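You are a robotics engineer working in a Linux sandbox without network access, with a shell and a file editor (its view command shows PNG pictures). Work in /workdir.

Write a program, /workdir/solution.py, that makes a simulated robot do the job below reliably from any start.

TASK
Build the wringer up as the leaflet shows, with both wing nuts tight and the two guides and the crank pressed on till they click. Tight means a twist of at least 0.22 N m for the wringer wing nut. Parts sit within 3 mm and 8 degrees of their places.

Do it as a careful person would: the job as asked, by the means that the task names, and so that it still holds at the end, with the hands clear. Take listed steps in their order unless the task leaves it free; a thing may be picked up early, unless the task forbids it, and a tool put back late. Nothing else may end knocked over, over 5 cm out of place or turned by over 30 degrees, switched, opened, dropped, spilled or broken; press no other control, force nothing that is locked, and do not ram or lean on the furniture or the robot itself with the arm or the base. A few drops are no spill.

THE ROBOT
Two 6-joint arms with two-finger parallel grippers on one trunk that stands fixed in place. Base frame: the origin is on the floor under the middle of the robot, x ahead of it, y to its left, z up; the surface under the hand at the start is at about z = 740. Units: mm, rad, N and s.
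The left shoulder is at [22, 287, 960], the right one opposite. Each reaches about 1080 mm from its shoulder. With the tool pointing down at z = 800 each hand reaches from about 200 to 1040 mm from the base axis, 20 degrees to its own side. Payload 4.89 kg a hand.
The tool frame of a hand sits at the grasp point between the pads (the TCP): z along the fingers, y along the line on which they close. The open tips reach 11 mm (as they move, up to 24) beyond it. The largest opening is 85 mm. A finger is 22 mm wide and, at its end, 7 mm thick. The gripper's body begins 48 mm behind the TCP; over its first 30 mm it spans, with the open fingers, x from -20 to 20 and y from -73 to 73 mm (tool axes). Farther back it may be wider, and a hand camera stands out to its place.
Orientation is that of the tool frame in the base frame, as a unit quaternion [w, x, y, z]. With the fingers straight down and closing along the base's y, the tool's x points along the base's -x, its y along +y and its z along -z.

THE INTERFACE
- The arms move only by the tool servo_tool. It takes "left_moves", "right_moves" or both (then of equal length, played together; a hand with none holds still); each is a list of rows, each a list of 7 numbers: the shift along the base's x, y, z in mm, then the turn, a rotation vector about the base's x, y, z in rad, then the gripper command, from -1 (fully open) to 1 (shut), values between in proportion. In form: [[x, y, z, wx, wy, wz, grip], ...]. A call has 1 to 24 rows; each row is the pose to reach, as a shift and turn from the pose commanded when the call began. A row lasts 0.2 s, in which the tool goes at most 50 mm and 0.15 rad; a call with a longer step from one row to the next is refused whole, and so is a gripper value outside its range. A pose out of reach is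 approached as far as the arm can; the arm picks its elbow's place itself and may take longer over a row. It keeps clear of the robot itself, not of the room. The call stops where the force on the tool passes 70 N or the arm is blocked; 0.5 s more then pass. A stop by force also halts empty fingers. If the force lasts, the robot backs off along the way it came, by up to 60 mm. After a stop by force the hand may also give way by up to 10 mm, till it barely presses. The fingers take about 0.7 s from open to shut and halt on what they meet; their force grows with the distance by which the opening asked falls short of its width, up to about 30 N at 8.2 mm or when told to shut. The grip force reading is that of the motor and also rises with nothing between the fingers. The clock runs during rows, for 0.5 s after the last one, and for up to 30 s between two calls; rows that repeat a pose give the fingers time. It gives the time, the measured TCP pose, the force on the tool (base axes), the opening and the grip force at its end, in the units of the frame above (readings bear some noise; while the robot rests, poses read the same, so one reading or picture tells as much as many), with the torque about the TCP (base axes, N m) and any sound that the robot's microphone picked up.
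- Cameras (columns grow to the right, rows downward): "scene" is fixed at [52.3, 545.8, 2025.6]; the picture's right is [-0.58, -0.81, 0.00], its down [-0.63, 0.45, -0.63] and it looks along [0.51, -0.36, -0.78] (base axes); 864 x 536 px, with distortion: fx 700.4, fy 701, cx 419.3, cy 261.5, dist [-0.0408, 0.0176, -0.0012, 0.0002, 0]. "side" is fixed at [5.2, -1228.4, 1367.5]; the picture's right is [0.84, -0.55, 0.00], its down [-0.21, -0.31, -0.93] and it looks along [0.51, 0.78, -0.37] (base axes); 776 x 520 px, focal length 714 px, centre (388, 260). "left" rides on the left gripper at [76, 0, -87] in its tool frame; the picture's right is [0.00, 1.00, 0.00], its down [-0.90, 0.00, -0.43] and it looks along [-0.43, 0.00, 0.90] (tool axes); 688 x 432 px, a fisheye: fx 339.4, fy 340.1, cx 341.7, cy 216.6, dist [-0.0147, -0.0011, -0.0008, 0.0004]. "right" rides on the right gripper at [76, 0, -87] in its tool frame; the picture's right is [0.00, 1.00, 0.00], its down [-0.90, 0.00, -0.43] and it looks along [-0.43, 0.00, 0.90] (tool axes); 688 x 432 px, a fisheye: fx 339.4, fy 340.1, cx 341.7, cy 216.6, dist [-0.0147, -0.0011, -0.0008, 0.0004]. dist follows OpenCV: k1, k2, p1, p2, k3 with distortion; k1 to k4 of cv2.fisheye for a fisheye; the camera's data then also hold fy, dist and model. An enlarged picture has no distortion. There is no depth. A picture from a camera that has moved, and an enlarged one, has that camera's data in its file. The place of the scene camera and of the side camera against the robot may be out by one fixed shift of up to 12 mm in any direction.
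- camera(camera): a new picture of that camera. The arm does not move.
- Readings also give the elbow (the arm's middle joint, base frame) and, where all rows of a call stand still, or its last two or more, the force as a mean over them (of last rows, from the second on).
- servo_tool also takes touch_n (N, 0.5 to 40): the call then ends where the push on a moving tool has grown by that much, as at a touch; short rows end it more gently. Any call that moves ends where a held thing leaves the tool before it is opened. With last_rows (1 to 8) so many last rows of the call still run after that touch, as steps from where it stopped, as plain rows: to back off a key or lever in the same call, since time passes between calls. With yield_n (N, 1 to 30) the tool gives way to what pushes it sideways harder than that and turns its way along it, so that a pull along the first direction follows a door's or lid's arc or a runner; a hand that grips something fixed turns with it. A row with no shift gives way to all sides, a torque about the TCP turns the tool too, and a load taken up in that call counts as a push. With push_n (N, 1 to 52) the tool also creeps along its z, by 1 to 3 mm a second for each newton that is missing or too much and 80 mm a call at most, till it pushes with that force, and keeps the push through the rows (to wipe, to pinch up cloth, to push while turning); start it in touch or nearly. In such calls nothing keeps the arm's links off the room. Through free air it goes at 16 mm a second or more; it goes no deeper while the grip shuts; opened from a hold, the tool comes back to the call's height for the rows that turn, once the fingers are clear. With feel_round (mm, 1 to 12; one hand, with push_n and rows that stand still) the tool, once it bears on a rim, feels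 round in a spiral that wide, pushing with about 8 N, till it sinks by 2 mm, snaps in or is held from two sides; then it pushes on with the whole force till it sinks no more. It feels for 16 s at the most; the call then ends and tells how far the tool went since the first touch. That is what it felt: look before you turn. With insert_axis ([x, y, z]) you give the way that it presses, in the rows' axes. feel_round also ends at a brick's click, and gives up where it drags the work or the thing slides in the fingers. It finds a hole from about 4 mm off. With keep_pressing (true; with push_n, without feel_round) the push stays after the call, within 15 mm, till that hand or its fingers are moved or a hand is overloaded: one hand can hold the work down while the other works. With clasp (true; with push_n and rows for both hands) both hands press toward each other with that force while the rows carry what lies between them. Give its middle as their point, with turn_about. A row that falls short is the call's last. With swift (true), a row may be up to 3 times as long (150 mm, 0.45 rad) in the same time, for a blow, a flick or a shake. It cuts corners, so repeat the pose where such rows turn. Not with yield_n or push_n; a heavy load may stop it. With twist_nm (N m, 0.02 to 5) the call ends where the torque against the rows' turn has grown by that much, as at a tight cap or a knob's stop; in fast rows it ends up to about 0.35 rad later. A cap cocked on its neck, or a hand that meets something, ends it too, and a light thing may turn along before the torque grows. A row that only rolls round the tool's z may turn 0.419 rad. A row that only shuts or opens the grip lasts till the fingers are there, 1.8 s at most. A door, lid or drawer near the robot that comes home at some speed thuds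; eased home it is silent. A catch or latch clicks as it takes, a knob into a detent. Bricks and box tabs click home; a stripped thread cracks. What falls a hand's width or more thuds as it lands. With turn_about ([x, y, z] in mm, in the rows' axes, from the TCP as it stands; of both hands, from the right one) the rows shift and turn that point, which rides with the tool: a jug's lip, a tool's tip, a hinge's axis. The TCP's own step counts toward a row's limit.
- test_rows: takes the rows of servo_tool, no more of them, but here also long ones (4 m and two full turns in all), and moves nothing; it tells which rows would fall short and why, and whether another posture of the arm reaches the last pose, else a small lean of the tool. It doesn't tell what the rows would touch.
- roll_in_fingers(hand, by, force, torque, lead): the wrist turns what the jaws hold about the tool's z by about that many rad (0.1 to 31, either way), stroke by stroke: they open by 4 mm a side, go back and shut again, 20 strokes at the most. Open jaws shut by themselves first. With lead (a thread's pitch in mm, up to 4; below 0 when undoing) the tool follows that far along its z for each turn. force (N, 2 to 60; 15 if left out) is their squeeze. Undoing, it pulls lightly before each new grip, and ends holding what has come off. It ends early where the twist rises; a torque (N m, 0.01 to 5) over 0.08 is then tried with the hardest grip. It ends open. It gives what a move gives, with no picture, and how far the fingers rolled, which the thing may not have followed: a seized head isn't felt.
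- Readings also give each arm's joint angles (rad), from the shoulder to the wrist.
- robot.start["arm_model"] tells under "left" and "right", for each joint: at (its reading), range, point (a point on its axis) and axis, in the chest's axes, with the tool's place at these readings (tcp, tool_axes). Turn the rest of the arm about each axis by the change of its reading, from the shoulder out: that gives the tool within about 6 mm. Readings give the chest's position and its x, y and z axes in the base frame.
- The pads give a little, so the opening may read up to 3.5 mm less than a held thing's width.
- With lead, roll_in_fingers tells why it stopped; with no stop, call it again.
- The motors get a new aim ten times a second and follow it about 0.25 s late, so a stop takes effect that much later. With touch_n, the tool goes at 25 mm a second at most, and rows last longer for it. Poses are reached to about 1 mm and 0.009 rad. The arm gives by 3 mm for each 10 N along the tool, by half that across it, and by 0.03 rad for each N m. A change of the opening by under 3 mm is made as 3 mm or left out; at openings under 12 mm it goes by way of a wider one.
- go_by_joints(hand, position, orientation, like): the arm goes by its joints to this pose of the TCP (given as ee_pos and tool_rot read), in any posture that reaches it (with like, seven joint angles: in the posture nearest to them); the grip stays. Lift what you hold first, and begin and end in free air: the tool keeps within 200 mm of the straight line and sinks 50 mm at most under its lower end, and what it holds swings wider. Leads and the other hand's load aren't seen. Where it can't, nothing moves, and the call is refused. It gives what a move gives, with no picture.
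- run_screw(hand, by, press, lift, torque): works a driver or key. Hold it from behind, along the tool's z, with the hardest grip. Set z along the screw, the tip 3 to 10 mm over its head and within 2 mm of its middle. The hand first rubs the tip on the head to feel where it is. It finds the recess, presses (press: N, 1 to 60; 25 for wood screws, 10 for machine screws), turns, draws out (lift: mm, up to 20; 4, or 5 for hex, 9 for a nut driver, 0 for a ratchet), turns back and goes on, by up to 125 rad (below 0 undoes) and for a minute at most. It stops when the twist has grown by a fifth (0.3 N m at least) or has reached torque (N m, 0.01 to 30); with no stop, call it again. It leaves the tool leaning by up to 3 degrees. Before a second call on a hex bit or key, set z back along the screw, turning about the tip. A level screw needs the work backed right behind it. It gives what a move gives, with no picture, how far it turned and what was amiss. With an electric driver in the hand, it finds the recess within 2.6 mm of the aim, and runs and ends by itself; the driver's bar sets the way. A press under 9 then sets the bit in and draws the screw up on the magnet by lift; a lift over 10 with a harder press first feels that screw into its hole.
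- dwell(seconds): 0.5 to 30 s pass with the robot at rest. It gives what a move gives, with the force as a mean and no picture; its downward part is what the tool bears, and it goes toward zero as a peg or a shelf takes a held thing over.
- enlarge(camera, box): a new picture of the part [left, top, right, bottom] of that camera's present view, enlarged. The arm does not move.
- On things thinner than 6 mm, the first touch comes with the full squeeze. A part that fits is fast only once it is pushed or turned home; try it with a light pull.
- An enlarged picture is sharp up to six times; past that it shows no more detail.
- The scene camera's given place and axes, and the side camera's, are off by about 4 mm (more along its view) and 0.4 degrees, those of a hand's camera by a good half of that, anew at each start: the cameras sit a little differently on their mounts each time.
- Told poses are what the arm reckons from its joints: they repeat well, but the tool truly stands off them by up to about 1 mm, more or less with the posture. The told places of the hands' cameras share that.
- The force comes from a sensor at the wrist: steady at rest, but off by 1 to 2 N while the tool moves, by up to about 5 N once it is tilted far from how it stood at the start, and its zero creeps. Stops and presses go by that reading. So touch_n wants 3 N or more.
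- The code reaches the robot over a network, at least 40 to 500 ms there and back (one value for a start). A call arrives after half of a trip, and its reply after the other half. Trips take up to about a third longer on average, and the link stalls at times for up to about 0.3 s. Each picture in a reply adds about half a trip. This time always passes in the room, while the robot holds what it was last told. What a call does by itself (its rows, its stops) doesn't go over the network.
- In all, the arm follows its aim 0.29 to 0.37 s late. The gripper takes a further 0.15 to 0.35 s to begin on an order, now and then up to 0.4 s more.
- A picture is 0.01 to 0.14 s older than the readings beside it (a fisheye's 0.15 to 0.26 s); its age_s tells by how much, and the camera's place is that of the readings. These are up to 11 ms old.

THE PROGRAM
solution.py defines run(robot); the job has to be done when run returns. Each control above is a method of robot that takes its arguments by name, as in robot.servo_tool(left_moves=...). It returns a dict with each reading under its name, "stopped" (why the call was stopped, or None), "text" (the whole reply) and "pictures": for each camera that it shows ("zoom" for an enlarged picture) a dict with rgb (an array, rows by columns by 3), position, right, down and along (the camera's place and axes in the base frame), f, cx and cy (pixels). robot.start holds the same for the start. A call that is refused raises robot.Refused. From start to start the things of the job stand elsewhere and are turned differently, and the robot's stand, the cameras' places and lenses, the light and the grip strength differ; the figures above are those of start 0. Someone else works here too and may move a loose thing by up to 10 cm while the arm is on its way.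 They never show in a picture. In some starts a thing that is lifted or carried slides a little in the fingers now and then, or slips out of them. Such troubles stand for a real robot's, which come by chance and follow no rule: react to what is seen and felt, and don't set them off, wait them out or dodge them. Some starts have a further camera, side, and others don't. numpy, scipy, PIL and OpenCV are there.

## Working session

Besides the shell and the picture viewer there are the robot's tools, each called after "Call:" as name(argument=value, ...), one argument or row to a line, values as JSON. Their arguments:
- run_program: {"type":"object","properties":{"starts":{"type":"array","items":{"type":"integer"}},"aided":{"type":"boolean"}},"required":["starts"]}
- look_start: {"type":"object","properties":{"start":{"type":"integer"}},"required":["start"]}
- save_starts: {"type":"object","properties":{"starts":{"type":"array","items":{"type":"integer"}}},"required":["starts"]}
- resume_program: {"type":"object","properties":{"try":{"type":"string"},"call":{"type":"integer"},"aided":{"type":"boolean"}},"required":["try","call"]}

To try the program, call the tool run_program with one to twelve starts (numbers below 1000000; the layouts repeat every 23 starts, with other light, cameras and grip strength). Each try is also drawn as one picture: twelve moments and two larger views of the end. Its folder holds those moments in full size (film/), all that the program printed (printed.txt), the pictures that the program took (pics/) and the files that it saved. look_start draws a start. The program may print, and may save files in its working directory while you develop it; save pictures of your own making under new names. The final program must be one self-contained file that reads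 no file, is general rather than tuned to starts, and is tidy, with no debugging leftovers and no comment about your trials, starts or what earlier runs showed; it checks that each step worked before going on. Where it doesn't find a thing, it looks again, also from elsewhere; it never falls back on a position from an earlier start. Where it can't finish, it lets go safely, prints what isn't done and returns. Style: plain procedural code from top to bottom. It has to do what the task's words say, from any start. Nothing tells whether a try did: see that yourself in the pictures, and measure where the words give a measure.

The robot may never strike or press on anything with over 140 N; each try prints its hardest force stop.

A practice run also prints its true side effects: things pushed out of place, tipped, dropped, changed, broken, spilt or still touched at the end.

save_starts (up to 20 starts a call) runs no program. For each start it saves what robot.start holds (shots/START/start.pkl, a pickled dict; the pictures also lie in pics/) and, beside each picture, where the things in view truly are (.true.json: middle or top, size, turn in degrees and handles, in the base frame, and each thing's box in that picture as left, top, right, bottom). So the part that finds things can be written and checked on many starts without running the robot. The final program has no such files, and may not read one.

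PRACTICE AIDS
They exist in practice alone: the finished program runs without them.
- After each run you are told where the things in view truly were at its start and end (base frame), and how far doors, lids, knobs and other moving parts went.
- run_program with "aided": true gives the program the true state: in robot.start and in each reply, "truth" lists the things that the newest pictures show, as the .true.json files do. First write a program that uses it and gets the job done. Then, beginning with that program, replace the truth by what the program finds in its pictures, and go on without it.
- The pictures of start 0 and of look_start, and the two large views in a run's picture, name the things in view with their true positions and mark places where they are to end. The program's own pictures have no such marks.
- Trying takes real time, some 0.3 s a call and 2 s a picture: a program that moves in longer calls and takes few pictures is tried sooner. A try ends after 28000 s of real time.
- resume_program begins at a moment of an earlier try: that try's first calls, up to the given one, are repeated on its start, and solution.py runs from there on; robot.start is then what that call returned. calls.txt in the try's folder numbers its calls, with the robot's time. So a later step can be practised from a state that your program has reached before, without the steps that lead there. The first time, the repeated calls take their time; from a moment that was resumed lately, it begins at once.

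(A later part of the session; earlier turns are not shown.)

```bash
cd /workdir/dev; cat src/04_vision.py src/05_moves.py
```

```text
# ---------------------------------------------------------------- pictures

def camera_pose(shot):
    u, _, vt = np.linalg.svd(np.c_[shot["right"], shot["down"], shot["along"]])
    return pose(u @ vt, shot["position"])


def picture(arm, shot):
    """An enlarged picture with its pose, and its colours told against those of the table."""
    told = camera_pose(shot)
    rgb = cv2.GaussianBlur(shot["rgb"][..., :3].astype(np.float32), (0, 0), 1.0)
    r, g, b = np.moveaxis(np.log(rgb + 12), 2, 0)
    tint = np.dstack([(r + g + b) / 3, r - g - 0.45 * (g - b), g - b])
    some = tint[::4, ::4][rgb[::4, ::4].max(2) < 250]
    if arm.table_tint is None:
        yellowish = some[(some[:, 0] > 4.3) & (abs(some[:, 1]) < 0.1) & (some[:, 2] > 0.08)]
        table = np.median(yellowish if len(yellowish) else some, axis=0)
        if len(yellowish) > 0.15 * len(some):
            arm.table_tint = table
    else:
        table = arm.table_tint
    for _ in range(2):
        alike = some[(abs(some - table) < (0.6, 0.045, 0.06)).all(1)]
        if len(alike) > 0.1 * len(some):
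            table = np.median(alike, axis=0)
    return Record(told=told, eye=told @ arm.camera_error, f=shot["f"],
                  centre=np.array([shot["cx"], shot["cy"]]) - 0.4, size=np.array(rgb.shape[1::-1]),
                  tint=tint - table, lab=cv2.cvtColor(rgb / 255, cv2.COLOR_RGB2Lab),
                  tool=arm.tool, opening=arm.opening)


def likeness(tint, colour):
    """How well each pixel fits the colour, from 0 to 1."""
    def over(value, limit, width):
        return np.clip((value - limit) / width + 0.5, 0, 1)

    light, red, yellow = np.moveaxis(tint, -1, 0)
    if colour == GREEN:
        return over(-red, 0.17, 0.2) * over(-yellow, -0.3, 0.1)
    if colour == WOOD:
        return over(yellow + 0.7 * red, 0.09, 0.07) * over(-yellow, -0.38, 0.1) * over(-abs(red - 0.05), -0.09, 0.05)
    if colour == BROWN:
        return over(red - 0.2 * yellow, 0.105, 0.07) * over(-red, -0.45, 0.1) * over(-light, 0.2, 0.2)
    if colour == SHINY:
        return np.full_like(light, 0.7)
    if colour == TIMBER:
        return np.minimum(1, likeness(tint, WOOD) + likeness(tint, BROWN))
    if colour == BRASS:
        return over(yellow + 0.2 * np.maximum(light, 0), 0.28, 0.2)
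    if colour == RED:
        return over(red, 0.4, 0.25)
    plain = over(-abs(red), -0.095, 0.06)
    if colour == BLACK:
        grey = over(-yellow, 0.06, 0.06) * over(-light, 0.25, 0.25)
        return plain * np.maximum(grey, over(-light, 1.0, 0.3) * over(-yellow, -0.08, 0.06))
    if colour == STEEL:
        return plain * over(-yellow, 0.08, 0.08) * over(light, -1.1, 0.3)
    if colour == CREAM:
        pale = plain * over(-yellow, -0.08, 0.06) * over(light, -1.1, 0.3)
        return pale * (0.45 + 0.55 * over(0.25 * light - yellow, 0.07, 0.06))
    return plain * over(-abs(yellow), -0.09, 0.04) * over(light, -0.9, 0.2)


def project(pic, points):
    """Pixels of points that are given in the camera's axes."""
    return points[..., :2] / np.maximum(points[..., 2:], 5) * pic.f + pic.centre


def pixels(pic, points):
    return project(pic, apply(inv(pic.eye), points))


def on_level(pic, uv, z):
    """Where the rays of these pixels meet the level z."""
    uv = np.atleast_2d(uv)
    rays = np.c_[(uv - pic.centre) / pic.f, np.ones(len(uv))] @ pic.eye[:3, :3].T
    return pic.eye[:3, 3] + rays * (z - pic.eye[2, 3]) / np.minimum(rays[:, 2:], -1e-3)


def hand_things(tool, opening):
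    return [thing("palm", tool)] + [thing(kind, tool @ T) for T in finger_poses(opening) for kind in ("pad", "finger")]


def polygons(pic, item):
    """The bodies of a thing as the picture shows them: (colour, polygon), the farthest first."""
    form, T = SHAPES[item.kind], inv(pic.eye) @ item.pose
    bodies = sorted(zip(form.colours, (apply(T, hull) for hull in form.hulls)), key=lambda b: -norm(b[1].mean(0)))
    return [(colour, cv2.convexHull(project(pic, points).astype(np.float32))[:, 0])
            for colour, points in bodies if points[:, 2].max() > 5]


def fill(image, polygon, value):
    cv2.fillConvexPoly(image, np.round(polygon * 16).astype(np.int32), int(value), cv2.LINE_8, 4)


def covered(pic, items, grow=0):
    """The mask of the pixels that these things cover."""
    mask = np.zeros(pic.size[::-1], np.uint8)
    for item in items:
        for _, polygon in polygons(pic, item):
            fill(mask, polygon, 1)
    return cv2.dilate(mask, np.ones((2 * grow + 1,) * 2)) > 0


def hidden(points, eye, form):
    """Which of the points the shape hides from the eye, all in the shape's axes."""
    rays = unit(eye - points)
    out = np.zeros(len(points), bool)
    near = np.flatnonzero(norm(np.cross(form.middle - points, rays), axis=1) < form.radius)
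    for planes in form.planes if len(near) else ():
        slope = rays[near] @ planes[:, :3].T + 1e-9
        t = -(points[near] @ planes[:, :3].T + planes[:, 3] + 0.05) / slope
        leave = np.minimum(np.where(slope > 0, t, 1e9).min(1), norm(eye - points[near], axis=1))
        out[near] |= leave > np.where(slope < 0, t, 0).max(1).clip(0)
    return out


def in_view(pic, points, things):
    """Which of the points lie in the picture with none of the things before them."""
    seen = apply(inv(pic.eye), points)
    uv = project(pic, seen)
    free = (uv > 4).all(1) & (uv < pic.size - 5).all(1) & (seen[:, 2] > 20)
    for item in things:
        M = inv(item.pose)
        free[free] = ~hidden(apply(M, points[free]), apply(M, pic.eye[:3, 3]), SHAPES[item.kind])
    return free


def outline(pic, kind, T, others):
    """The visible outline of a shape at T in the camera's axes: points, pixels, outward normals, colours."""
    form = SHAPES[kind]
    sight = inv(T)[:3, 3] - form.points
    i = np.flatnonzero((sight * form.face1).sum(1) * (sight * form.face2).sum(1) < 0)
    i = i[in_view(pic, apply(pic.eye @ T, form.points[i]), [thing(kind, pic.eye @ T)] + others)]
    points = form.points[i]
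    uv = project(pic, apply(T, points))
    normal = unit(project(pic, apply(T, points + 0.1 * form.along[i])) - uv)[:, ::-1] * (1, -1)
    outward = project(pic, apply(T, points + 0.1 * (form.face1[i] + form.face2[i]))) - uv
    return points, uv, normal * np.sign((normal * outward).sum(1))[:, None], form.colour[i]


def find_edges(pic, uv, normal, colours, reach):
    """How far along each normal the body's colour ends, and how clear that edge is."""
    gap = int(np.clip(reach.mean(), 5, 8))
    steps = np.arange(-np.ceil(reach.max()) - gap / 2, np.ceil(reach.max()) + gap / 2 + 0.1, 0.5)
    tint = lab = 0
    for aside in (-1.5, 0, 1.5):
        at = (uv + aside * normal[:, ::-1] * (1, -1))[:, None] + steps[:, None] * normal[:, None]
        at = at.astype(np.float32)
        tint = tint + cv2.remap(pic.tint, at, None, cv2.INTER_LINEAR, borderMode=cv2.BORDER_REPLICATE) / 3
        lab = lab + cv2.remap(pic.lab, at, None, cv2.INTER_LINEAR, borderMode=cv2.BORDER_REPLICATE) / 3
    like = np.zeros(tint.shape[:2])
    for colour in set(colours):
        like[colours == colour] = likeness(tint[colours == colour], colour)
    slope = norm((lab[:, gap + 2:2 - gap] - lab[:, gap - 2:-gap - 2]) * (0.5, 1, 1), axis=2)
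    inner, outer = like[:, :-2 * gap], like[:, 2 * gap:]
    merit = np.sqrt(slope) * np.maximum(inner - outer, 0.5 * np.minimum(inner, 0.5) * (colours == CREAM)[:, None])
    steps = steps[gap:-gap]
    peak = (slope >= np.roll(slope, 1, 1)) & (slope > np.roll(slope, -1, 1))
    peak[:, [0, -1]] = False
    best = (merit * peak * np.exp(-(steps / reach[:, None]) ** 2)).argmax(1).clip(1, len(steps) - 2)
    row = np.arange(len(uv))
    a, b, c = (slope[row, best + k] for k in (-1, 0, 1))
    offset = steps[best] + 0.25 * ((a - c) / (a + c - 2 * b - 1e-6)).clip(-1, 1)
    return offset, ((merit * peak)[row, best] / 0.7 - 0.2).clip(0, 1)


def adjust(sightings, spread, reaches, start=None):
    """Fits unknowns of the given spread so that outlines fall on the pictures' edges.

    A sighting is (picture, kind, function from the unknowns to the pose in the camera's axes,
    things that may hide it). Gives the unknowns and the share of the outlines that agrees.
    """
    spread = np.array(spread, float)
    x = np.zeros(len(spread)) if start is None else start.copy()
    agree = [0]
    for reach in reaches:
        normal_matrix, pull, agree = np.eye(len(x)), -x / spread, []
        for pic, kind, placed, others in sightings:
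            T = placed(x)
            points, uv, normal, colours = outline(pic, kind, T, others)
            if len(points) < 5:
                continue
            scale = pic.f / apply(T, points)[:, 2]
            span = np.minimum(reach * scale + 2, 60)
            offset, weight = find_edges(pic, uv, normal, colours, span)
            agree += list((weight > 0.2) & (abs(offset) < 1 + 0.5 * scale))
            weight = weight / (1 + (offset / (0.5 * span)) ** 2) / (1.5 + 0.3 * scale)
            J = np.array([((project(pic, apply(placed(x + 1e-3 * step), points)) - uv) * normal).sum(1) * 1e3
                          for step in np.diag(spread)]) * weight
            normal_matrix += J @ J.T
            pull = pull + J @ (offset * weight)
        x += spread * np.linalg.solve(normal_matrix, pull)
    return x, sum(agree) / max(len(agree), 20)


def refine(pics, item, others, spread, reaches=(4, 3, 2, 1.2, 0.7, 0.5), axes=np.eye(4)):
    """The pose near the thing's that fits the pictures best. The spread is along the given axes."""
    about = pose(axes[:3, :3], middle(item))
    rest = inv(about) @ item.pose
    sightings = [(pic, item.kind, lambda x, M=inv(pic.eye) @ about: M @ motion(x) @ rest,
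                  others + hand_things(pic.tool, pic.opening)) for pic in pics]
    x, agree = adjust(sightings, spread, reaches)
    return about @ motion(x) @ rest, agree


def blind_mask(pic, others):
    return covered(pic, others + hand_things(pic.tool, pic.opening), 2)


def colour_match(pic, item, others):
    """The share of the thing that is in plain view, and the share of that which has its colours."""
    form, likes = SHAPES[item.kind], []
    for colour, points in zip(form.colours, form.inner):
        points = apply(item.pose, points)
        u, v = pixels(pic, points[in_view(pic, points, others + hand_things(pic.tool, pic.opening))]).astype(int).T
        likes += list(likeness(pic.tint[v, u], colour))
    return len(likes) / sum(map(len, form.inner)), sum(likes) / max(len(likes), 1)


def match_poses(pic, kind, guesses, reach, blind):
    """Slides each guess over the picture by up to reach mm. Gives (score, pose), the best first."""
    form = SHAPES[kind]
    centre = apply(guesses[0], form.middle)
    cell = np.clip(form.radius / 24, 1, max(2.5, form.radius / 60))
    zoom = min(1, apply(inv(pic.eye), centre)[2] / pic.f / cell)
    slack = int(reach / cell) + 2
    drawn = [[(c, (p + 0.5) * zoom - 0.5) for c, p in polygons(pic, thing(kind, T))] for T in guesses]
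    every = np.vstack([p for bodies in drawn for _, p in bodies]).clip(-pic.size * zoom, 2 * pic.size * zoom)
    low = np.floor(every.min(0)) - 5
    size = (every.max(0) + 6 - low).astype(int)
    crop = np.c_[np.eye(2), slack - low]

    def shrunk(image):
        small = cv2.resize(image.astype(np.float32), None, fx=zoom, fy=zoom, interpolation=cv2.INTER_AREA)
        return cv2.warpAffine(small, crop, tuple(size + 2 * slack), flags=cv2.INTER_NEAREST)

    free = shrunk(~blind)
    like = {colour: shrunk(likeness(pic.tint, colour) * ~blind) for colour in set(form.colours)}
    found = []
    for T, bodies in zip(guesses, drawn):
        labels = np.zeros(size[::-1], np.uint8)
        for colour, polygon in bodies:
            fill(labels, polygon - low, colour)
        inside = (labels > 0).astype(np.float32)
        score = -0.7 * cv2.matchTemplate(free, inside, cv2.TM_CCORR)
        for colour in like:
            body = (labels == colour).astype(np.float32)
            rim = cv2.dilate(body, np.ones((7, 7))) * (1 - inside)
            score += cv2.matchTemplate(like[colour], 1.7 * body - 0.7 * rim, cv2.TM_CCORR)
        _, top, _, at = cv2.minMaxLoc(score)
        old = apply(T, form.middle)
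        new = on_level(pic, pixels(pic, old) + (np.array(at) - slack) / zoom, old[2])[0]
        found.append((top / max(inside.sum(), 1), shift(*(new - old)) @ T))
    return sorted(found, key=lambda entry: -entry[0])


def recognise(pic, kinds, uv, reach, others):
    """The thing of one of these kinds that rests on the table near the pixel, with its score."""
    blind = blind_mask(pic, [other for other in others if other.kind != "rack"])
    best = (0, None)
    for kind in kinds:
        form, found = SHAPES[kind], []
        for rest, yaws, doubt in RESTS[kind]:
            height = world.table_z + apply(rest, form.middle)[2]
            x, y, _ = on_level(pic, uv, height)[0]
            guesses = [shift(x, y, world.table_z) @ turn("z", yaw) @ rest for yaw in yaws]
            found += [(score - doubt, doubt, T) for score, T in match_poses(pic, kind, guesses, reach, blind)[:3]]
        found.sort(key=lambda entry: -entry[0])
        for score, doubt, T in found[:5]:
            if score > max(0.15, found[0][0] - 0.2):
                T = match_poses(pic, kind, [T], reach / 2, blind)[0][1]
                wide = max(3, form.radius / 12)
                T, agree = refine([pic], thing(kind, T), others, ON_TABLE, (wide, wide, wide / 2, 1.5, 1, 0.6))
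                share, match = colour_match(pic, thing(kind, T), others)
                score = (agree + match) / 2 * min(1, share / 0.7) - doubt
                if score > best[0]:
                    best = (score, thing(kind, T))
    return best


def over_table(points):
    return ((points[..., :2] > world.table[0] + 6) & (points[..., :2] < world.table[1] - 6)).all(-1)


def patches(pic, colour, known, least):
    """Middles and half sizes (pixels) of the patches of a colour on the table that no known thing explains."""
    rows, columns = np.indices(known[::4, ::4].shape) * 4
    inside = over_table(on_level(pic, np.c_[columns.ravel(), rows.ravel()], world.table_z)).reshape(rows.shape)
    table = cv2.resize(inside.astype(np.uint8), tuple(pic.size), interpolation=cv2.INTER_NEAREST)
    mask = table & (likeness(pic.tint, colour) > 0.5) & ~known
    mask = cv2.morphologyEx(cv2.morphologyEx(mask, cv2.MORPH_OPEN, np.ones((3, 3))), cv2.MORPH_CLOSE, np.ones((5, 5)))
    found = []
    for left, top, width, height, area in cv2.connectedComponentsWithStats(mask)[2][1:]:
        uv = np.array([left + width / 2, top + height / 2])
        scale = pic.f / apply(inv(pic.eye), on_level(pic, uv, world.table_z))[0, 2]
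        if area / scale ** 2 > least:
            found.append((area / scale ** 2, uv, max(width, height) / 2 / scale))
    return sorted(found, key=lambda entry: -entry[0])




# ---------------------------------------------------------------- moves

class Setback(Exception):
    """A step did not work out; the part has to be looked for and tried anew."""


def note(reply):
    """Takes over the readings of a reply."""
    for arm in world.arms:
        if arm.name + "_ee_pos" in reply:
            w, x, y, z = reply[arm.name + "_tool_rot"]
            arm.tool = pose(Rotation.from_quat([x, y, z, w]).as_matrix(), reply[arm.name + "_ee_pos"])
            arm.opening = reply[arm.name + "_opening"]
            arm.force = np.array(reply[arm.name + "_ft_force"])
            arm.torque = np.array(reply[arm.name + "_ft_torque"])
    for sound in re.findall(r"snap|click|pop", "".join(re.findall(r"heard:.*", reply["text"]))):
        world.clicked = sound != "pop"
    return reply


def play(arm, poses, bearing=False, **options):
    """Plays poses as rows, and keeps track of the pose that is commanded.

    The tool only stands near that pose, and is held off it while it bears on something.
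    """
    rows = [[*map(float, between(arm.aim, T)), arm.jaws] for T in poses]
    reply = note(world.robot.servo_tool(**{arm.name + "_moves": rows}, **options))
    if "row's line" in (reply["stopped"] or ""):
        passed = [nudged(A, between(A, B) * share) for A, B in zip([arm.aim] + poses, poses)
                  for share in np.linspace(0, 1, 200 // len(poses))]
        arm.aim = min(passed, key=lambda T: remoteness(T, arm.tool))
    elif reply["stopped"] or "push_n" in options:
        arm.aim = arm.tool
    else:
        trust = 0 if bearing else 0.15 if remoteness(poses[-1], arm.tool) < 2.2 else 1
        arm.aim = nudged(poses[-1], trust * between(poses[-1], arm.tool))
    if arm.load and arm.opening < 2:
        kind, arm.load, world.last_seen = arm.load.kind, None, arm.tool[:3, 3]
        raise Setback(f"the {kind} slipped out of the fingers")
    return reply


def follow(arm, way, pace=1.0, **options):
    """Moves the tool through these poses till something stops it. Gives the last reply."""
    steps = [arm.aim]
    for T in way:
        last, gap = steps[-1], between(steps[-1], T)
        count = int(max(norm(gap[:3]) / 46, norm(gap[3:]) / 0.135) / pace) + 1
        steps += [nudged(last, gap * (k + 1) / count) for k in range(count)]
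    reply = play(arm, steps[1:23], **options)
    return follow(arm, steps[23:], pace, **options) if steps[23:] and not reply["stopped"] else reply


def set_jaws(arm, opening):
    arm.jaws = float(np.clip(1 - opening / 42.5, -1, 1))
    return play(arm, [arm.aim], True)


def route(arm, goal):
    """The lowest way to the goal that keeps clear of all that is known."""
    for level in (20, 70, 150, OVER_ALL) if world.surveyed else (OVER_ALL,):
        rise, fall = (way_up(arm, T, level, arm.load) for T in (arm.tool, goal))
        a, b = posture(arm, rise[-1]), posture(arm, fall[-1])
        count = int(norm((b - a) / (2.5, 40, 40, 7, 7, 7))) + 2
        over = [raised(arm, tool_at(arm, q), level, arm.load) for q in np.linspace(a, b, count)]
        if room_along(arm, over, arm.opening if arm.load else 70, world.things, arm.load) > 25:
            break
    return rise[1:-1] + over + fall[-2::-1]


def travel(arm, goal, opening=None):
    """Goes to the goal through free air, with the other arm out of the way, and sets the jaws up there."""
    for other in world.arms:
        if other is not arm:
            park(other)
    arm.parked = False
    way = route(arm, goal)
    if opening is not None and abs(opening - arm.opening) > 1.5:
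        top = int(np.argmax([T[2, 3] for T in way])) + 1
        follow(arm, way[:top])
        set_jaws(arm, opening)
        way = way[top - 1:]
    if stopped := follow(arm, way, 0.7 if arm.load else 1)["stopped"]:
        raise Setback(stopped)


def park(arm):
    if not arm.parked:
        follow(arm, route(arm, tool_at(arm, (arm.side * 45, 350, 420, 0, 0, 0))))
        arm.parked = True
```

```bash
cd /workdir/dev; cat src/06_survey.py src/07_plan.py
```

```text
# ---------------------------------------------------------------- finding things

COUNTS = {"trough": 1, "axle block": 2, "cream roller": 1, "red roller": 1, "pressure block": 2, "spring": 2,
          "yoke": 1, "wing nut": 2, "feed board": 1, "guide": 2, "crank": 1, "rack": 1}

# A colour, what a patch of it may be, and the least and the largest area of such a patch.
CLUES = [(RED, ["red roller"], 1500, 2e4), (CREAM, ["cream roller", "trough"], 1500, 3e4),
         (TIMBER, ["rack"], 1500, 4e4), (GREEN, ["yoke"], 1500, 2e4), (GREEN, ["crank"], 300, 4000),
         (WOOD, ["feed board"], 1500, 2e4), (WOOD, ["pressure block"], 300, 5000), (BROWN, ["axle block"], 400, 7000),
         (BRASS, ["wing nut"], 60, 1200), (BLACK, ["spring", "guide"], 120, 2000), (STEEL, ["trough"], 1500, 3e4)]


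def snap(arm, item=None, margin=12):
    """A picture from the hand's camera: a wide one, or one enlarged round a thing."""
    centre, half = np.array([arm.lens.size[0] / 2, 0]), 0.45 * arm.lens.size[1]
    if item:
        points = apply(item.pose, SHAPES[item.kind].corners)[:, None] + margin * np.vstack([np.eye(3), -np.eye(3)])
        seen = apply(inv(arm.tool @ arm.mount), points.reshape(-1, 3))
        angle = np.arctan2(norm(seen[:, :2], axis=1), seen[:, 2])
        uv = (arm.lens.centre + arm.lens.f * angle[:, None] * unit(seen[:, :2])).clip(0, arm.lens.size)
        centre, half = (uv.min(0) + uv.max(0)) / 2, np.clip(np.ptp(uv, axis=0).max() / 2, 50, arm.lens.size[1] / 2)
    centre = centre.clip(half, arm.lens.size - half)
    reply = note(world.robot.enlarge(camera=arm.name, box=[int(v) for v in (*(centre - half), *(centre + half))]))
    return picture(arm, reply["pictures"]["zoom"])


def carried(arm):
    return thing(arm.load.kind, arm.tool @ arm.load.grip)


def besides(item=None):
    """All things but this one, with what the hands carry."""
    return [other for other in world.things if other is not item] + [carried(arm) for arm in world.arms if arm.load]


def forget(item):
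    world.things = [other for other in world.things if other is not item]
    world.last_seen = middle(item)


def loose(kind=None):
    return [item for item in world.things if item.kind in HOLDS and not item.fitted and kind in (None, item.kind)]


def lacks(kind):
    return sum(item.kind == kind for item in besides()) < COUNTS[kind]


def missing():
    return [kind for kind in HOLDS if lacks(kind)]


def lookouts():
    """Arms with poses from which their cameras see the whole depth of the table."""
    return [(arm, raised(arm, shift(635, arm.side * y, world.table_z + 560) @ turn("y", -12) @ DOWN, 0))
            for arm in world.arms for y in (140, 480, 820)]


def frame_views(arm):
    """Poses from which the hand's camera sees the frame from different sides."""
    aim = apply(world.frame.pose, (0, 0, 90))
    heading = np.degrees(np.arctan2(*(aim - arm.base)[1::-1]))
    return [raised(arm, shift(*aim) @ turn("z", heading) @ turn("y", -pitch) @ turn("x", sway) @ turn("z", roll)
                   @ DOWN @ shift(25, 0, -285), OVER_ALL)
            for pitch, sway, roll in ((50, 0, -135), (15, -25, -80), (0, 0, 0), (15, 25, 80), (50, 0, 135))]


def find_table(views):
    """The corners of the table top."""
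    grid = np.dstack([*np.mgrid[300:1500:5, -1400:1400:5], np.full((240, 560), world.table_z)])
    plain = np.zeros(grid.shape[:2], np.uint8)
    for pic in views:
        like = likeness(pic.tint, TABLE).astype(np.float32) * ~blind_mask(pic, [])
        plain |= cv2.remap(like, pixels(pic, grid).astype(np.float32), None, cv2.INTER_LINEAR) > 0.5
    _, labels, stats, _ = cv2.connectedComponentsWithStats(cv2.morphologyEx(plain, cv2.MORPH_OPEN, np.ones((7, 7))))
    top = grid[(labels > 0) & (stats[labels, cv2.CC_STAT_AREA] > 1000)][:, :2]
    return np.percentile(top, (0.2, 99.8), axis=0)


def find_large(kind, colour, views):
    """The best match for a large thing in the wide views."""
    found = [recognise(pic, [kind], uv, SHAPES[kind].radius, world.things)
             for pic in views for _, uv, _ in patches(pic, colour, blind_mask(pic, world.things), 12000)[:2]]
    score, item = max(found, key=lambda entry: entry[0], default=(0, None))
    return item if score > 0.4 else None


def calibrate(frame, views):
    """How a hand camera truly sits, and the frame's pose, from views of the frame."""
    sightings = [(pic, "frame", lambda x, pic=pic, k=12 + 6 * k:
                  inv(pic.told @ motion(x[:6] + x[k:k + 6])) @ frame.pose @ motion(x[6:12]),
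                  hand_things(pic.tool, pic.opening)) for k, pic in enumerate(views)]
    spread = [3] * 3 + [0.004] * 3 + [10, 10, 0.1, 0.0005, 0.0005, 0.05] + ([0.3] * 3 + [0.0005] * 3) * len(views)
    x, agree = adjust(sightings, spread, (8, 5, 4, 3, 2, 1, 0.6, 0.4))
    return motion(x[:6]), frame.pose @ motion(x[6:12]), agree


def look_around(arm, least_score=0.66):
    """Forgets loose things that are gone from the camera's view, and adds missing ones that are in it."""
    pic = snap(arm)
    for item in loose():
        share, match = colour_match(pic, item, besides(item))
        if share > 0.6 and match < 0.35:
            forget(item)
    for colour, kinds, least, most in CLUES if missing() else ():
        for area, uv, half in patches(pic, colour, blind_mask(pic, besides()), least):
            if area > most or not any(map(lacks, kinds)) or covered(pic, loose())[int(uv[1]), int(uv[0])]:
                continue
            spot, radius = on_level(pic, uv, world.table_z + 12)[0], SHAPES[kinds[0]].radius
            close = snap(arm, thing("wing nut", shift(*spot)), 1.4 * radius)
            score, item = recognise(close, kinds, pixels(close, spot), max(15, 0.7 * radius), besides())
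            if score > least_score and lacks(item.kind) and over_table(middle(item)):
                world.things.append(item)


def search():
    """Looks for what is missing, first where a thing was last seen and then from elsewhere."""
    views = [(arm, T, 0.66) for arm, T in lookouts() if world.table[0, 1] - 100 < T[1, 3] < world.table[1, 1] + 100]
    views.sort(key=lambda view: abs(view[1][1, 3] - world.last_seen[1]))
    for arm, T, least_score in views + [(arm, T, 0.6) for arm in world.arms for T in frame_views(arm)]:
        travel(arm, T, 85)
        look_around(arm, least_score)
        if not missing():
            break


def survey():
    """Finds the table, the frame, the leaflet and the parts, and how the hand cameras truly sit."""
    views = []
    for arm, T in lookouts():
        travel(arm, T)
        views.append(snap(arm))
    world.table = find_table(views)
    world.frame = find_large("frame", GREEN, views)
    if not world.frame:
        raise Setback("the frame is not in sight")
    world.things.append(world.frame)
    world.things += filter(None, [find_large("leaflet", STEEL, views)])
    for arm in world.arms[::-1]:
        views = []
        for T in frame_views(arm):
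            travel(arm, T)
            views.append(snap(arm, world.frame))
        arm.camera_error, arm.frame, agree = calibrate(world.frame, views)
        if agree < 0.4:
            raise Setback("the frame is not clearly seen")
        world.frame.pose = arm.frame
    world.frame.pose = nudged(world.arms[0].frame, between(world.arms[0].frame, world.arms[1].frame) / 2)
    world.last_seen = apply(world.frame.pose, (0, 400, 0))
    search()
    world.surveyed = True


# ---------------------------------------------------------------- holds, and the way to a good one

def holds(rest, yaw, width, points, depth, tilts, fits=False, cost=0.0):
    """Holds on a part that lies as in rest. The jaws close along y turned by yaw, the fingers lean
    by each tilt and reach that deep below each point. With fits, the part can be fitted from them."""
    found = []
    for point, tilt, flip in product(points, {s * t for t in tilts for s in SIDES}, (0, 180)):
        lean = np.sin(np.radians(tilt))
        tool = (shift(*point) @ inv(rest) @ turn("z", yaw) @ shift(8.8 * lean, 0, 11 * abs(lean) - depth)
                @ turn("y", -tilt) @ turn("z", flip) @ DOWN @ shift(z=-tip(width)))
        found.append(Record(tool=tool, width=width, fits=fits, cost=cost + norm(np.subtract(point, points[0])) / 50 + (tilt / 60) ** 2))
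    return found


def block_holds(top, depth):
    return (holds(UPRIGHT, 90, 31.4, [(0, y, top) for y in (0, -11, 11)], depth, (0, 5, 10, 15, 20), True)
            + holds(UPRIGHT, 90, 31.4, [(0, 0, top)], 26, (0, 30, 40, 50), cost=0.2)
            + holds(UPRIGHT, 0, 42.7, [(x, 0, top) for x in (-10, 10)], 26, (0, 20, 30, 40, 50), cost=0.5)
            + holds(ON_SIDE, 90, 31.4, [(0, 21.3, top - 10)], 22, (0, 45), cost=0.5))


def bar_holds(width, aside):
    return holds(UPRIGHT, 0, width, [(x, 0, 12) for x in (0, -aside, aside)], 10.5, (0, 7, 14, 21, 30, 40, 50), True)


LEANS = (0, 15, 30, 45, 53)
ROLLER_HOLDS = holds(ON_SIDE, 90, 40, [(0, 0, z) for z in (0, -15, 15)], 11, (0, 10, 20, 30, 40), True)
HOLDS = {
    "trough": holds(UPRIGHT, 0, 55, [(x, 0, 24) for x in (0, -18, 18)], 19, (0, 7, 14, 21, 30, 45), True),
    "axle block": block_holds(57, 12),
    "cream roller": ROLLER_HOLDS,
    "red roller": ROLLER_HOLDS,
    "pressure block": block_holds(29.4, 11),
    "spring": (holds(UPRIGHT, 0, 19, [(0, 0, 31)], 13, (0, 7, 14, 21), True)
               + holds(UPRIGHT, 0, 19, [(0, 0, 31)], 21, LEANS, cost=0.2)
               + holds(ON_SIDE, 90, 19, [(0, 0, 16)], 8, LEANS, cost=0.5)),
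    "yoke": bar_holds(30, 20),
    "wing nut": (holds(UPRIGHT, 90, 33.6, [(0, 0, 13)], 9, (0,), True)
                 + holds(ON_SIDE, 90, 33.6, [(0, 0, 13)], 6.5, LEANS)
                 + holds(ON_SIDE, 0, 18, [(0, 0, 9)], 6.5, LEANS, cost=0.6)),
    "feed board": bar_holds(42, 20),
    "guide": (holds(UPRIGHT, 0, 21.8, [(0, 0, 33)], 27, (20, 27, 34), True)
              + holds(turn("x", 93.5), 90, 21.8, [(0, 0, 13.5)], 8.7, LEANS)
              + holds(turn("x", 93.5), 0, 33, [(0, 0, 16.4)], 8.3, LEANS, cost=0.6)),
    "crank": (holds(HANDLE_UP, 0, 23.8, [(0, 0, 15)], 11, (20, 27, 34, 41), True)
              + holds(ON_SIDE, 0, 7.4, [(36, 0, 21.1)], 9, LEANS, cost=0.3)
              + holds(inv(ON_SIDE), 0, 7.4, [(36, 0, 21.1)], 9, LEANS, cost=0.3)
              + holds(ON_SIDE, 90, 24, [(65, 0, 62)], 9, LEANS, cost=1)
              + holds(inv(ON_SIDE), 90, 24, [(65, 0, 62)], 9, LEANS, cost=1)),
}
HOLDS = {kind: [hold for hold in options
                if gaps(placed_balls(hold.tool, hand_balls(round(hold.width) + 4)), [thing(kind, UPRIGHT)]).min() > 0.7]
         for kind, options in HOLDS.items()}

ROUND = [turn("z", a) for a in range(0, 360, 15)]
SYMMETRIES = {kind: [UPRIGHT, turn("z", 180)] for kind in HOLDS} | {
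    "cream roller": ROUND, "red roller": ROUND + [T @ DOWN for T in ROUND], "guide": ROUND,
    "spring": ROUND + [T @ shift(z=31.5) @ DOWN for T in ROUND], "crank": [UPRIGHT]}
JAW_PLAY = 10


def tightness(room, least):
    return np.inf if room < least else 2 * max(0, 1 - (room - least) / 10) ** 2


def table_cost(arm, kind, T, hold, things):
    """How tight it is to pick up or put down a part at T with this hold."""
    tool, opening = T @ hold.tool, hold.width + JAW_PLAY
    balls = arm_balls(arm, tool, opening)
    if (balls[:, 2] - 1.15 * balls[:, 3]).min() < world.table_z or gaps(balls, things).min() < 1.5:
        return np.inf
    load = Record(kind=kind, grip=inv(hold.tool))
    way = way_up(arm, tool, OVER_ALL, load)
    return tightness(min(room_along(arm, way[:2], opening, things), room_along(arm, way[2:], opening, things, load)), 1.5)


def standoff(job, T):
    """How far a part at T is out of its seat."""
    return (T[:3, 3] - job.seat[:3, 3]) @ job.out


def clear_of(job):
    """How far out of its seat a part is free of the frame."""
    return job.entry + (35 if job.kind == "spring" else 10)


def seat_cost(arm, job, T, hold, things):
    """How tight it is to bring a part to T, where it is let go, with this hold."""
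    load = Record(kind=job.kind, grip=inv(hold.tool))
    length = clear_of(job) - standoff(job, T)
    way = [shift(*job.out * d) @ T @ hold.tool for d in np.linspace(0, length, int(length / 15) + 2)]
    cost = strain(arm, way[-1]) + tightness(room_along(arm, way, hold.width + 6, things), 0.5)
    if cost < np.inf:
        cost += tightness(room_along(arm, way_up(arm, way[-1], OVER_ALL, load), hold.width, things, load), 3)
    return cost


def stages(kind, things):
    """Poses on free spots of the table where a part may be put down, and how cramped they are."""
    (x0, y0), (x1, y1) = world.table
    grid = np.array([(x, y, world.table_z + 5, 0) for x in np.arange(x0 + 70, (x0 + x1) / 2 + 40, 20)
                     for y in np.arange(y0 + 90, y1 - 90, 20)])
    merit = gaps(grid, things, 110) - 0.1 * abs(grid[:, 0] - x0 - 140) - 0.04 * abs(grid[:, 1] - world.frame.pose[1, 3])
    form, found = SHAPES[kind], []
    for _ in range(12):
        spot = grid[merit.argmax()]
        merit[norm(grid - spot, axis=1) < 110] = -np.inf
        for rest, yaws, doubt in RESTS[kind][:1 if "roller" in kind else None]:
            for yaw in yaws[::4 if form.radius > 80 else 2] if doubt < 0.06 else ():
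                T = shift(*spot[:2], world.table_z + 2.5) @ turn("z", yaw) @ rest
                balls = placed_balls(T, form.balls)
                if balls[:, 0].min() > x0 + 15 and (room := gaps(balls, things, 50).min()) > 10:
                    found.append((T, 1 - room / 50 + 100 * doubt + abs(spot[1] - world.frame.pose[1, 3]) / 1000))
    return found


def plan(item, job, things):
    """The first of the easiest series of picks that gets the part to its seat, or None.

    Gives the arm, the hold, the symmetry under which it is taken, the pose to bring the part to,
    whether that is at the seat, and the cost of the whole series.
    """
    options, symmetries = HOLDS[item.kind], SYMMETRIES[item.kind]
    places = [(item.pose, 0)] + job.releases + stages(item.kind, things)
    first_stage = 1 + len(job.releases)
    poses = np.array([T for T, _ in places])[:, None] @ symmetries
    tools = poses[:, :, None] @ [hold.tool for hold in options]
    flat = tools.reshape(-1, 4, 4)
    costs = np.array([strain(arm, flat).reshape(tools.shape[:3]) for arm in world.arms]) + [hold.cost for hold in options]
    lowest = (tools[..., 2, 3] + [tip(hold.width) for hold in options] * tools[..., 2, 2] - 11 * abs(tools[..., 2, 0])
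              - [hold.width / 2 + 12 for hold in options] * abs(tools[..., 2, 1]))
    costs += np.where(lowest > world.table_z, 4 * tools[..., 2, 1] ** 2, np.inf)
    costs[:, 1:first_stage, :, [not hold.fits for hold in options]] = np.inf
    toll = np.array([np.inf] + [extra + 2 * (n >= first_stage) for n, (_, extra) in enumerate(places)][1:])
    links, checked = costs.min(2), set()
    while True:
        onward = np.where(np.arange(len(places)) < first_stage, toll, np.inf)
        for _ in range(4):
            held = (links + onward[:, None]).min(1, keepdims=True)
            onward[first_stage:] = (toll + (links + held).min((0, 2)))[first_stage:]
        total = (links + held)[:, 0].min()
        if total == np.inf:
            return None
        chain, n = [], 0
        while not 0 < n < first_stage:
            a, h = np.unravel_index((links + held)[:, n].argmin(), (2, len(options)))
            chain.append((a, n, costs[a, n, :, h].argmin(), h))
            n = (links[a, :, h] + onward).argmin()
            chain.append((a, n, costs[a, n, :, h].argmin(), h))
        if checked >= set(chain):
            (a, _, s, h), (_, n, t, _) = chain[:2]
            return Record(arm=world.arms[a], hold=options[h], symmetry=symmetries[s], goal=poses[n, t],
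                          last=n < first_stage, cost=total, chain=chain, tools=[tools[c[1:]] for c in chain])
        for a, n, s, h in sorted(set(chain) - checked, key=lambda link: link[1]):
            checked.add((a, n, s, h))
            extra = (seat_cost(world.arms[a], job, poses[n, s], options[h], things) if 0 < n < first_stage
                     else table_cost(world.arms[a], item.kind, poses[n, s], options[h], things))
            costs[a, n, s, h] += extra
            links[a, n, h] = costs[a, n, :, h].min()
            if extra > 0:
                break


def list_jobs():
    """The leaflet's steps: each part's seat, the way out of it, how far out it begins to engage,
    and the poses in which the hand may let go of it."""
    def job(kind, seat, entry, releases=((UPRIGHT, 0),), out=(0, 0, 1)):
        seat = world.frame.pose @ seat
        return Record(kind=kind, seat=seat, entry=entry, out=world.frame.pose[:3, :3] @ out,
                      releases=[(seat @ T, cost) for T, cost in releases])

    along = turn("z", 90)
    fork_top, red_z, yoke_top = SLOT_FLOOR + 57, AXLE_Z + 40, POST_TOP + 12
    return [
        job("trough", shift(z=BASE_TOP) @ along, 6),
        *[job("axle block", shift(0, s * UPRIGHT_Y, SLOT_FLOOR) @ along, POST_TOP - SLOT_FLOOR,
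              [(shift(z=z), z / 12) for z in (0, 6, 12, 20, 30)]) for s in SIDES],
        job("cream roller", shift(z=AXLE_Z) @ ON_SIDE, fork_top + 20 - AXLE_Z),
        job("red roller", shift(z=red_z) @ ON_SIDE, fork_top + 20 - red_z),
        *[job("pressure block", shift(0, s * UPRIGHT_Y, red_z + 6) @ along, POST_TOP - red_z - 6) for s in SIDES],
        *[job("spring", shift(0, s * UPRIGHT_Y, red_z + 35.4), 11.7, [(shift(z=z), z / 12) for z in (0, 4)])
          for s in SIDES],
        job("yoke", shift(z=POST_TOP) @ along, STUD_TOP - POST_TOP),
        *[job("wing nut", shift(-s * STUD_X, s * UPRIGHT_Y, yoke_top), STUD_TOP - yoke_top,
              [(shift(z=8) @ turn("y", -lean) @ turn("z", a), lean / 3) for a in range(0, 180, 30) for lean in (0, 1.5, 3, 4.5)])
          for s in SIDES],
        job("feed board", shift(PIN_X, 0, PIN_FOOT) @ along, PIN_TOP - PIN_FOOT,
            [(shift(z=21) @ turn("x", -a), a / 5) for a in (12, 14, 16, 18)]),
        *[job("guide", shift(PIN_X, s * PIN_Y, PIN_FOOT + 12), PIN_TOP - PIN_FOOT - 12, [(shift(z=1), 0)])
          for s in SIDES],
        job("crank", shift(0, 18 - AXLE_END, AXLE_Z) @ ON_SIDE @ turn("z", -90), 18, out=(0, -1, 0))]
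```

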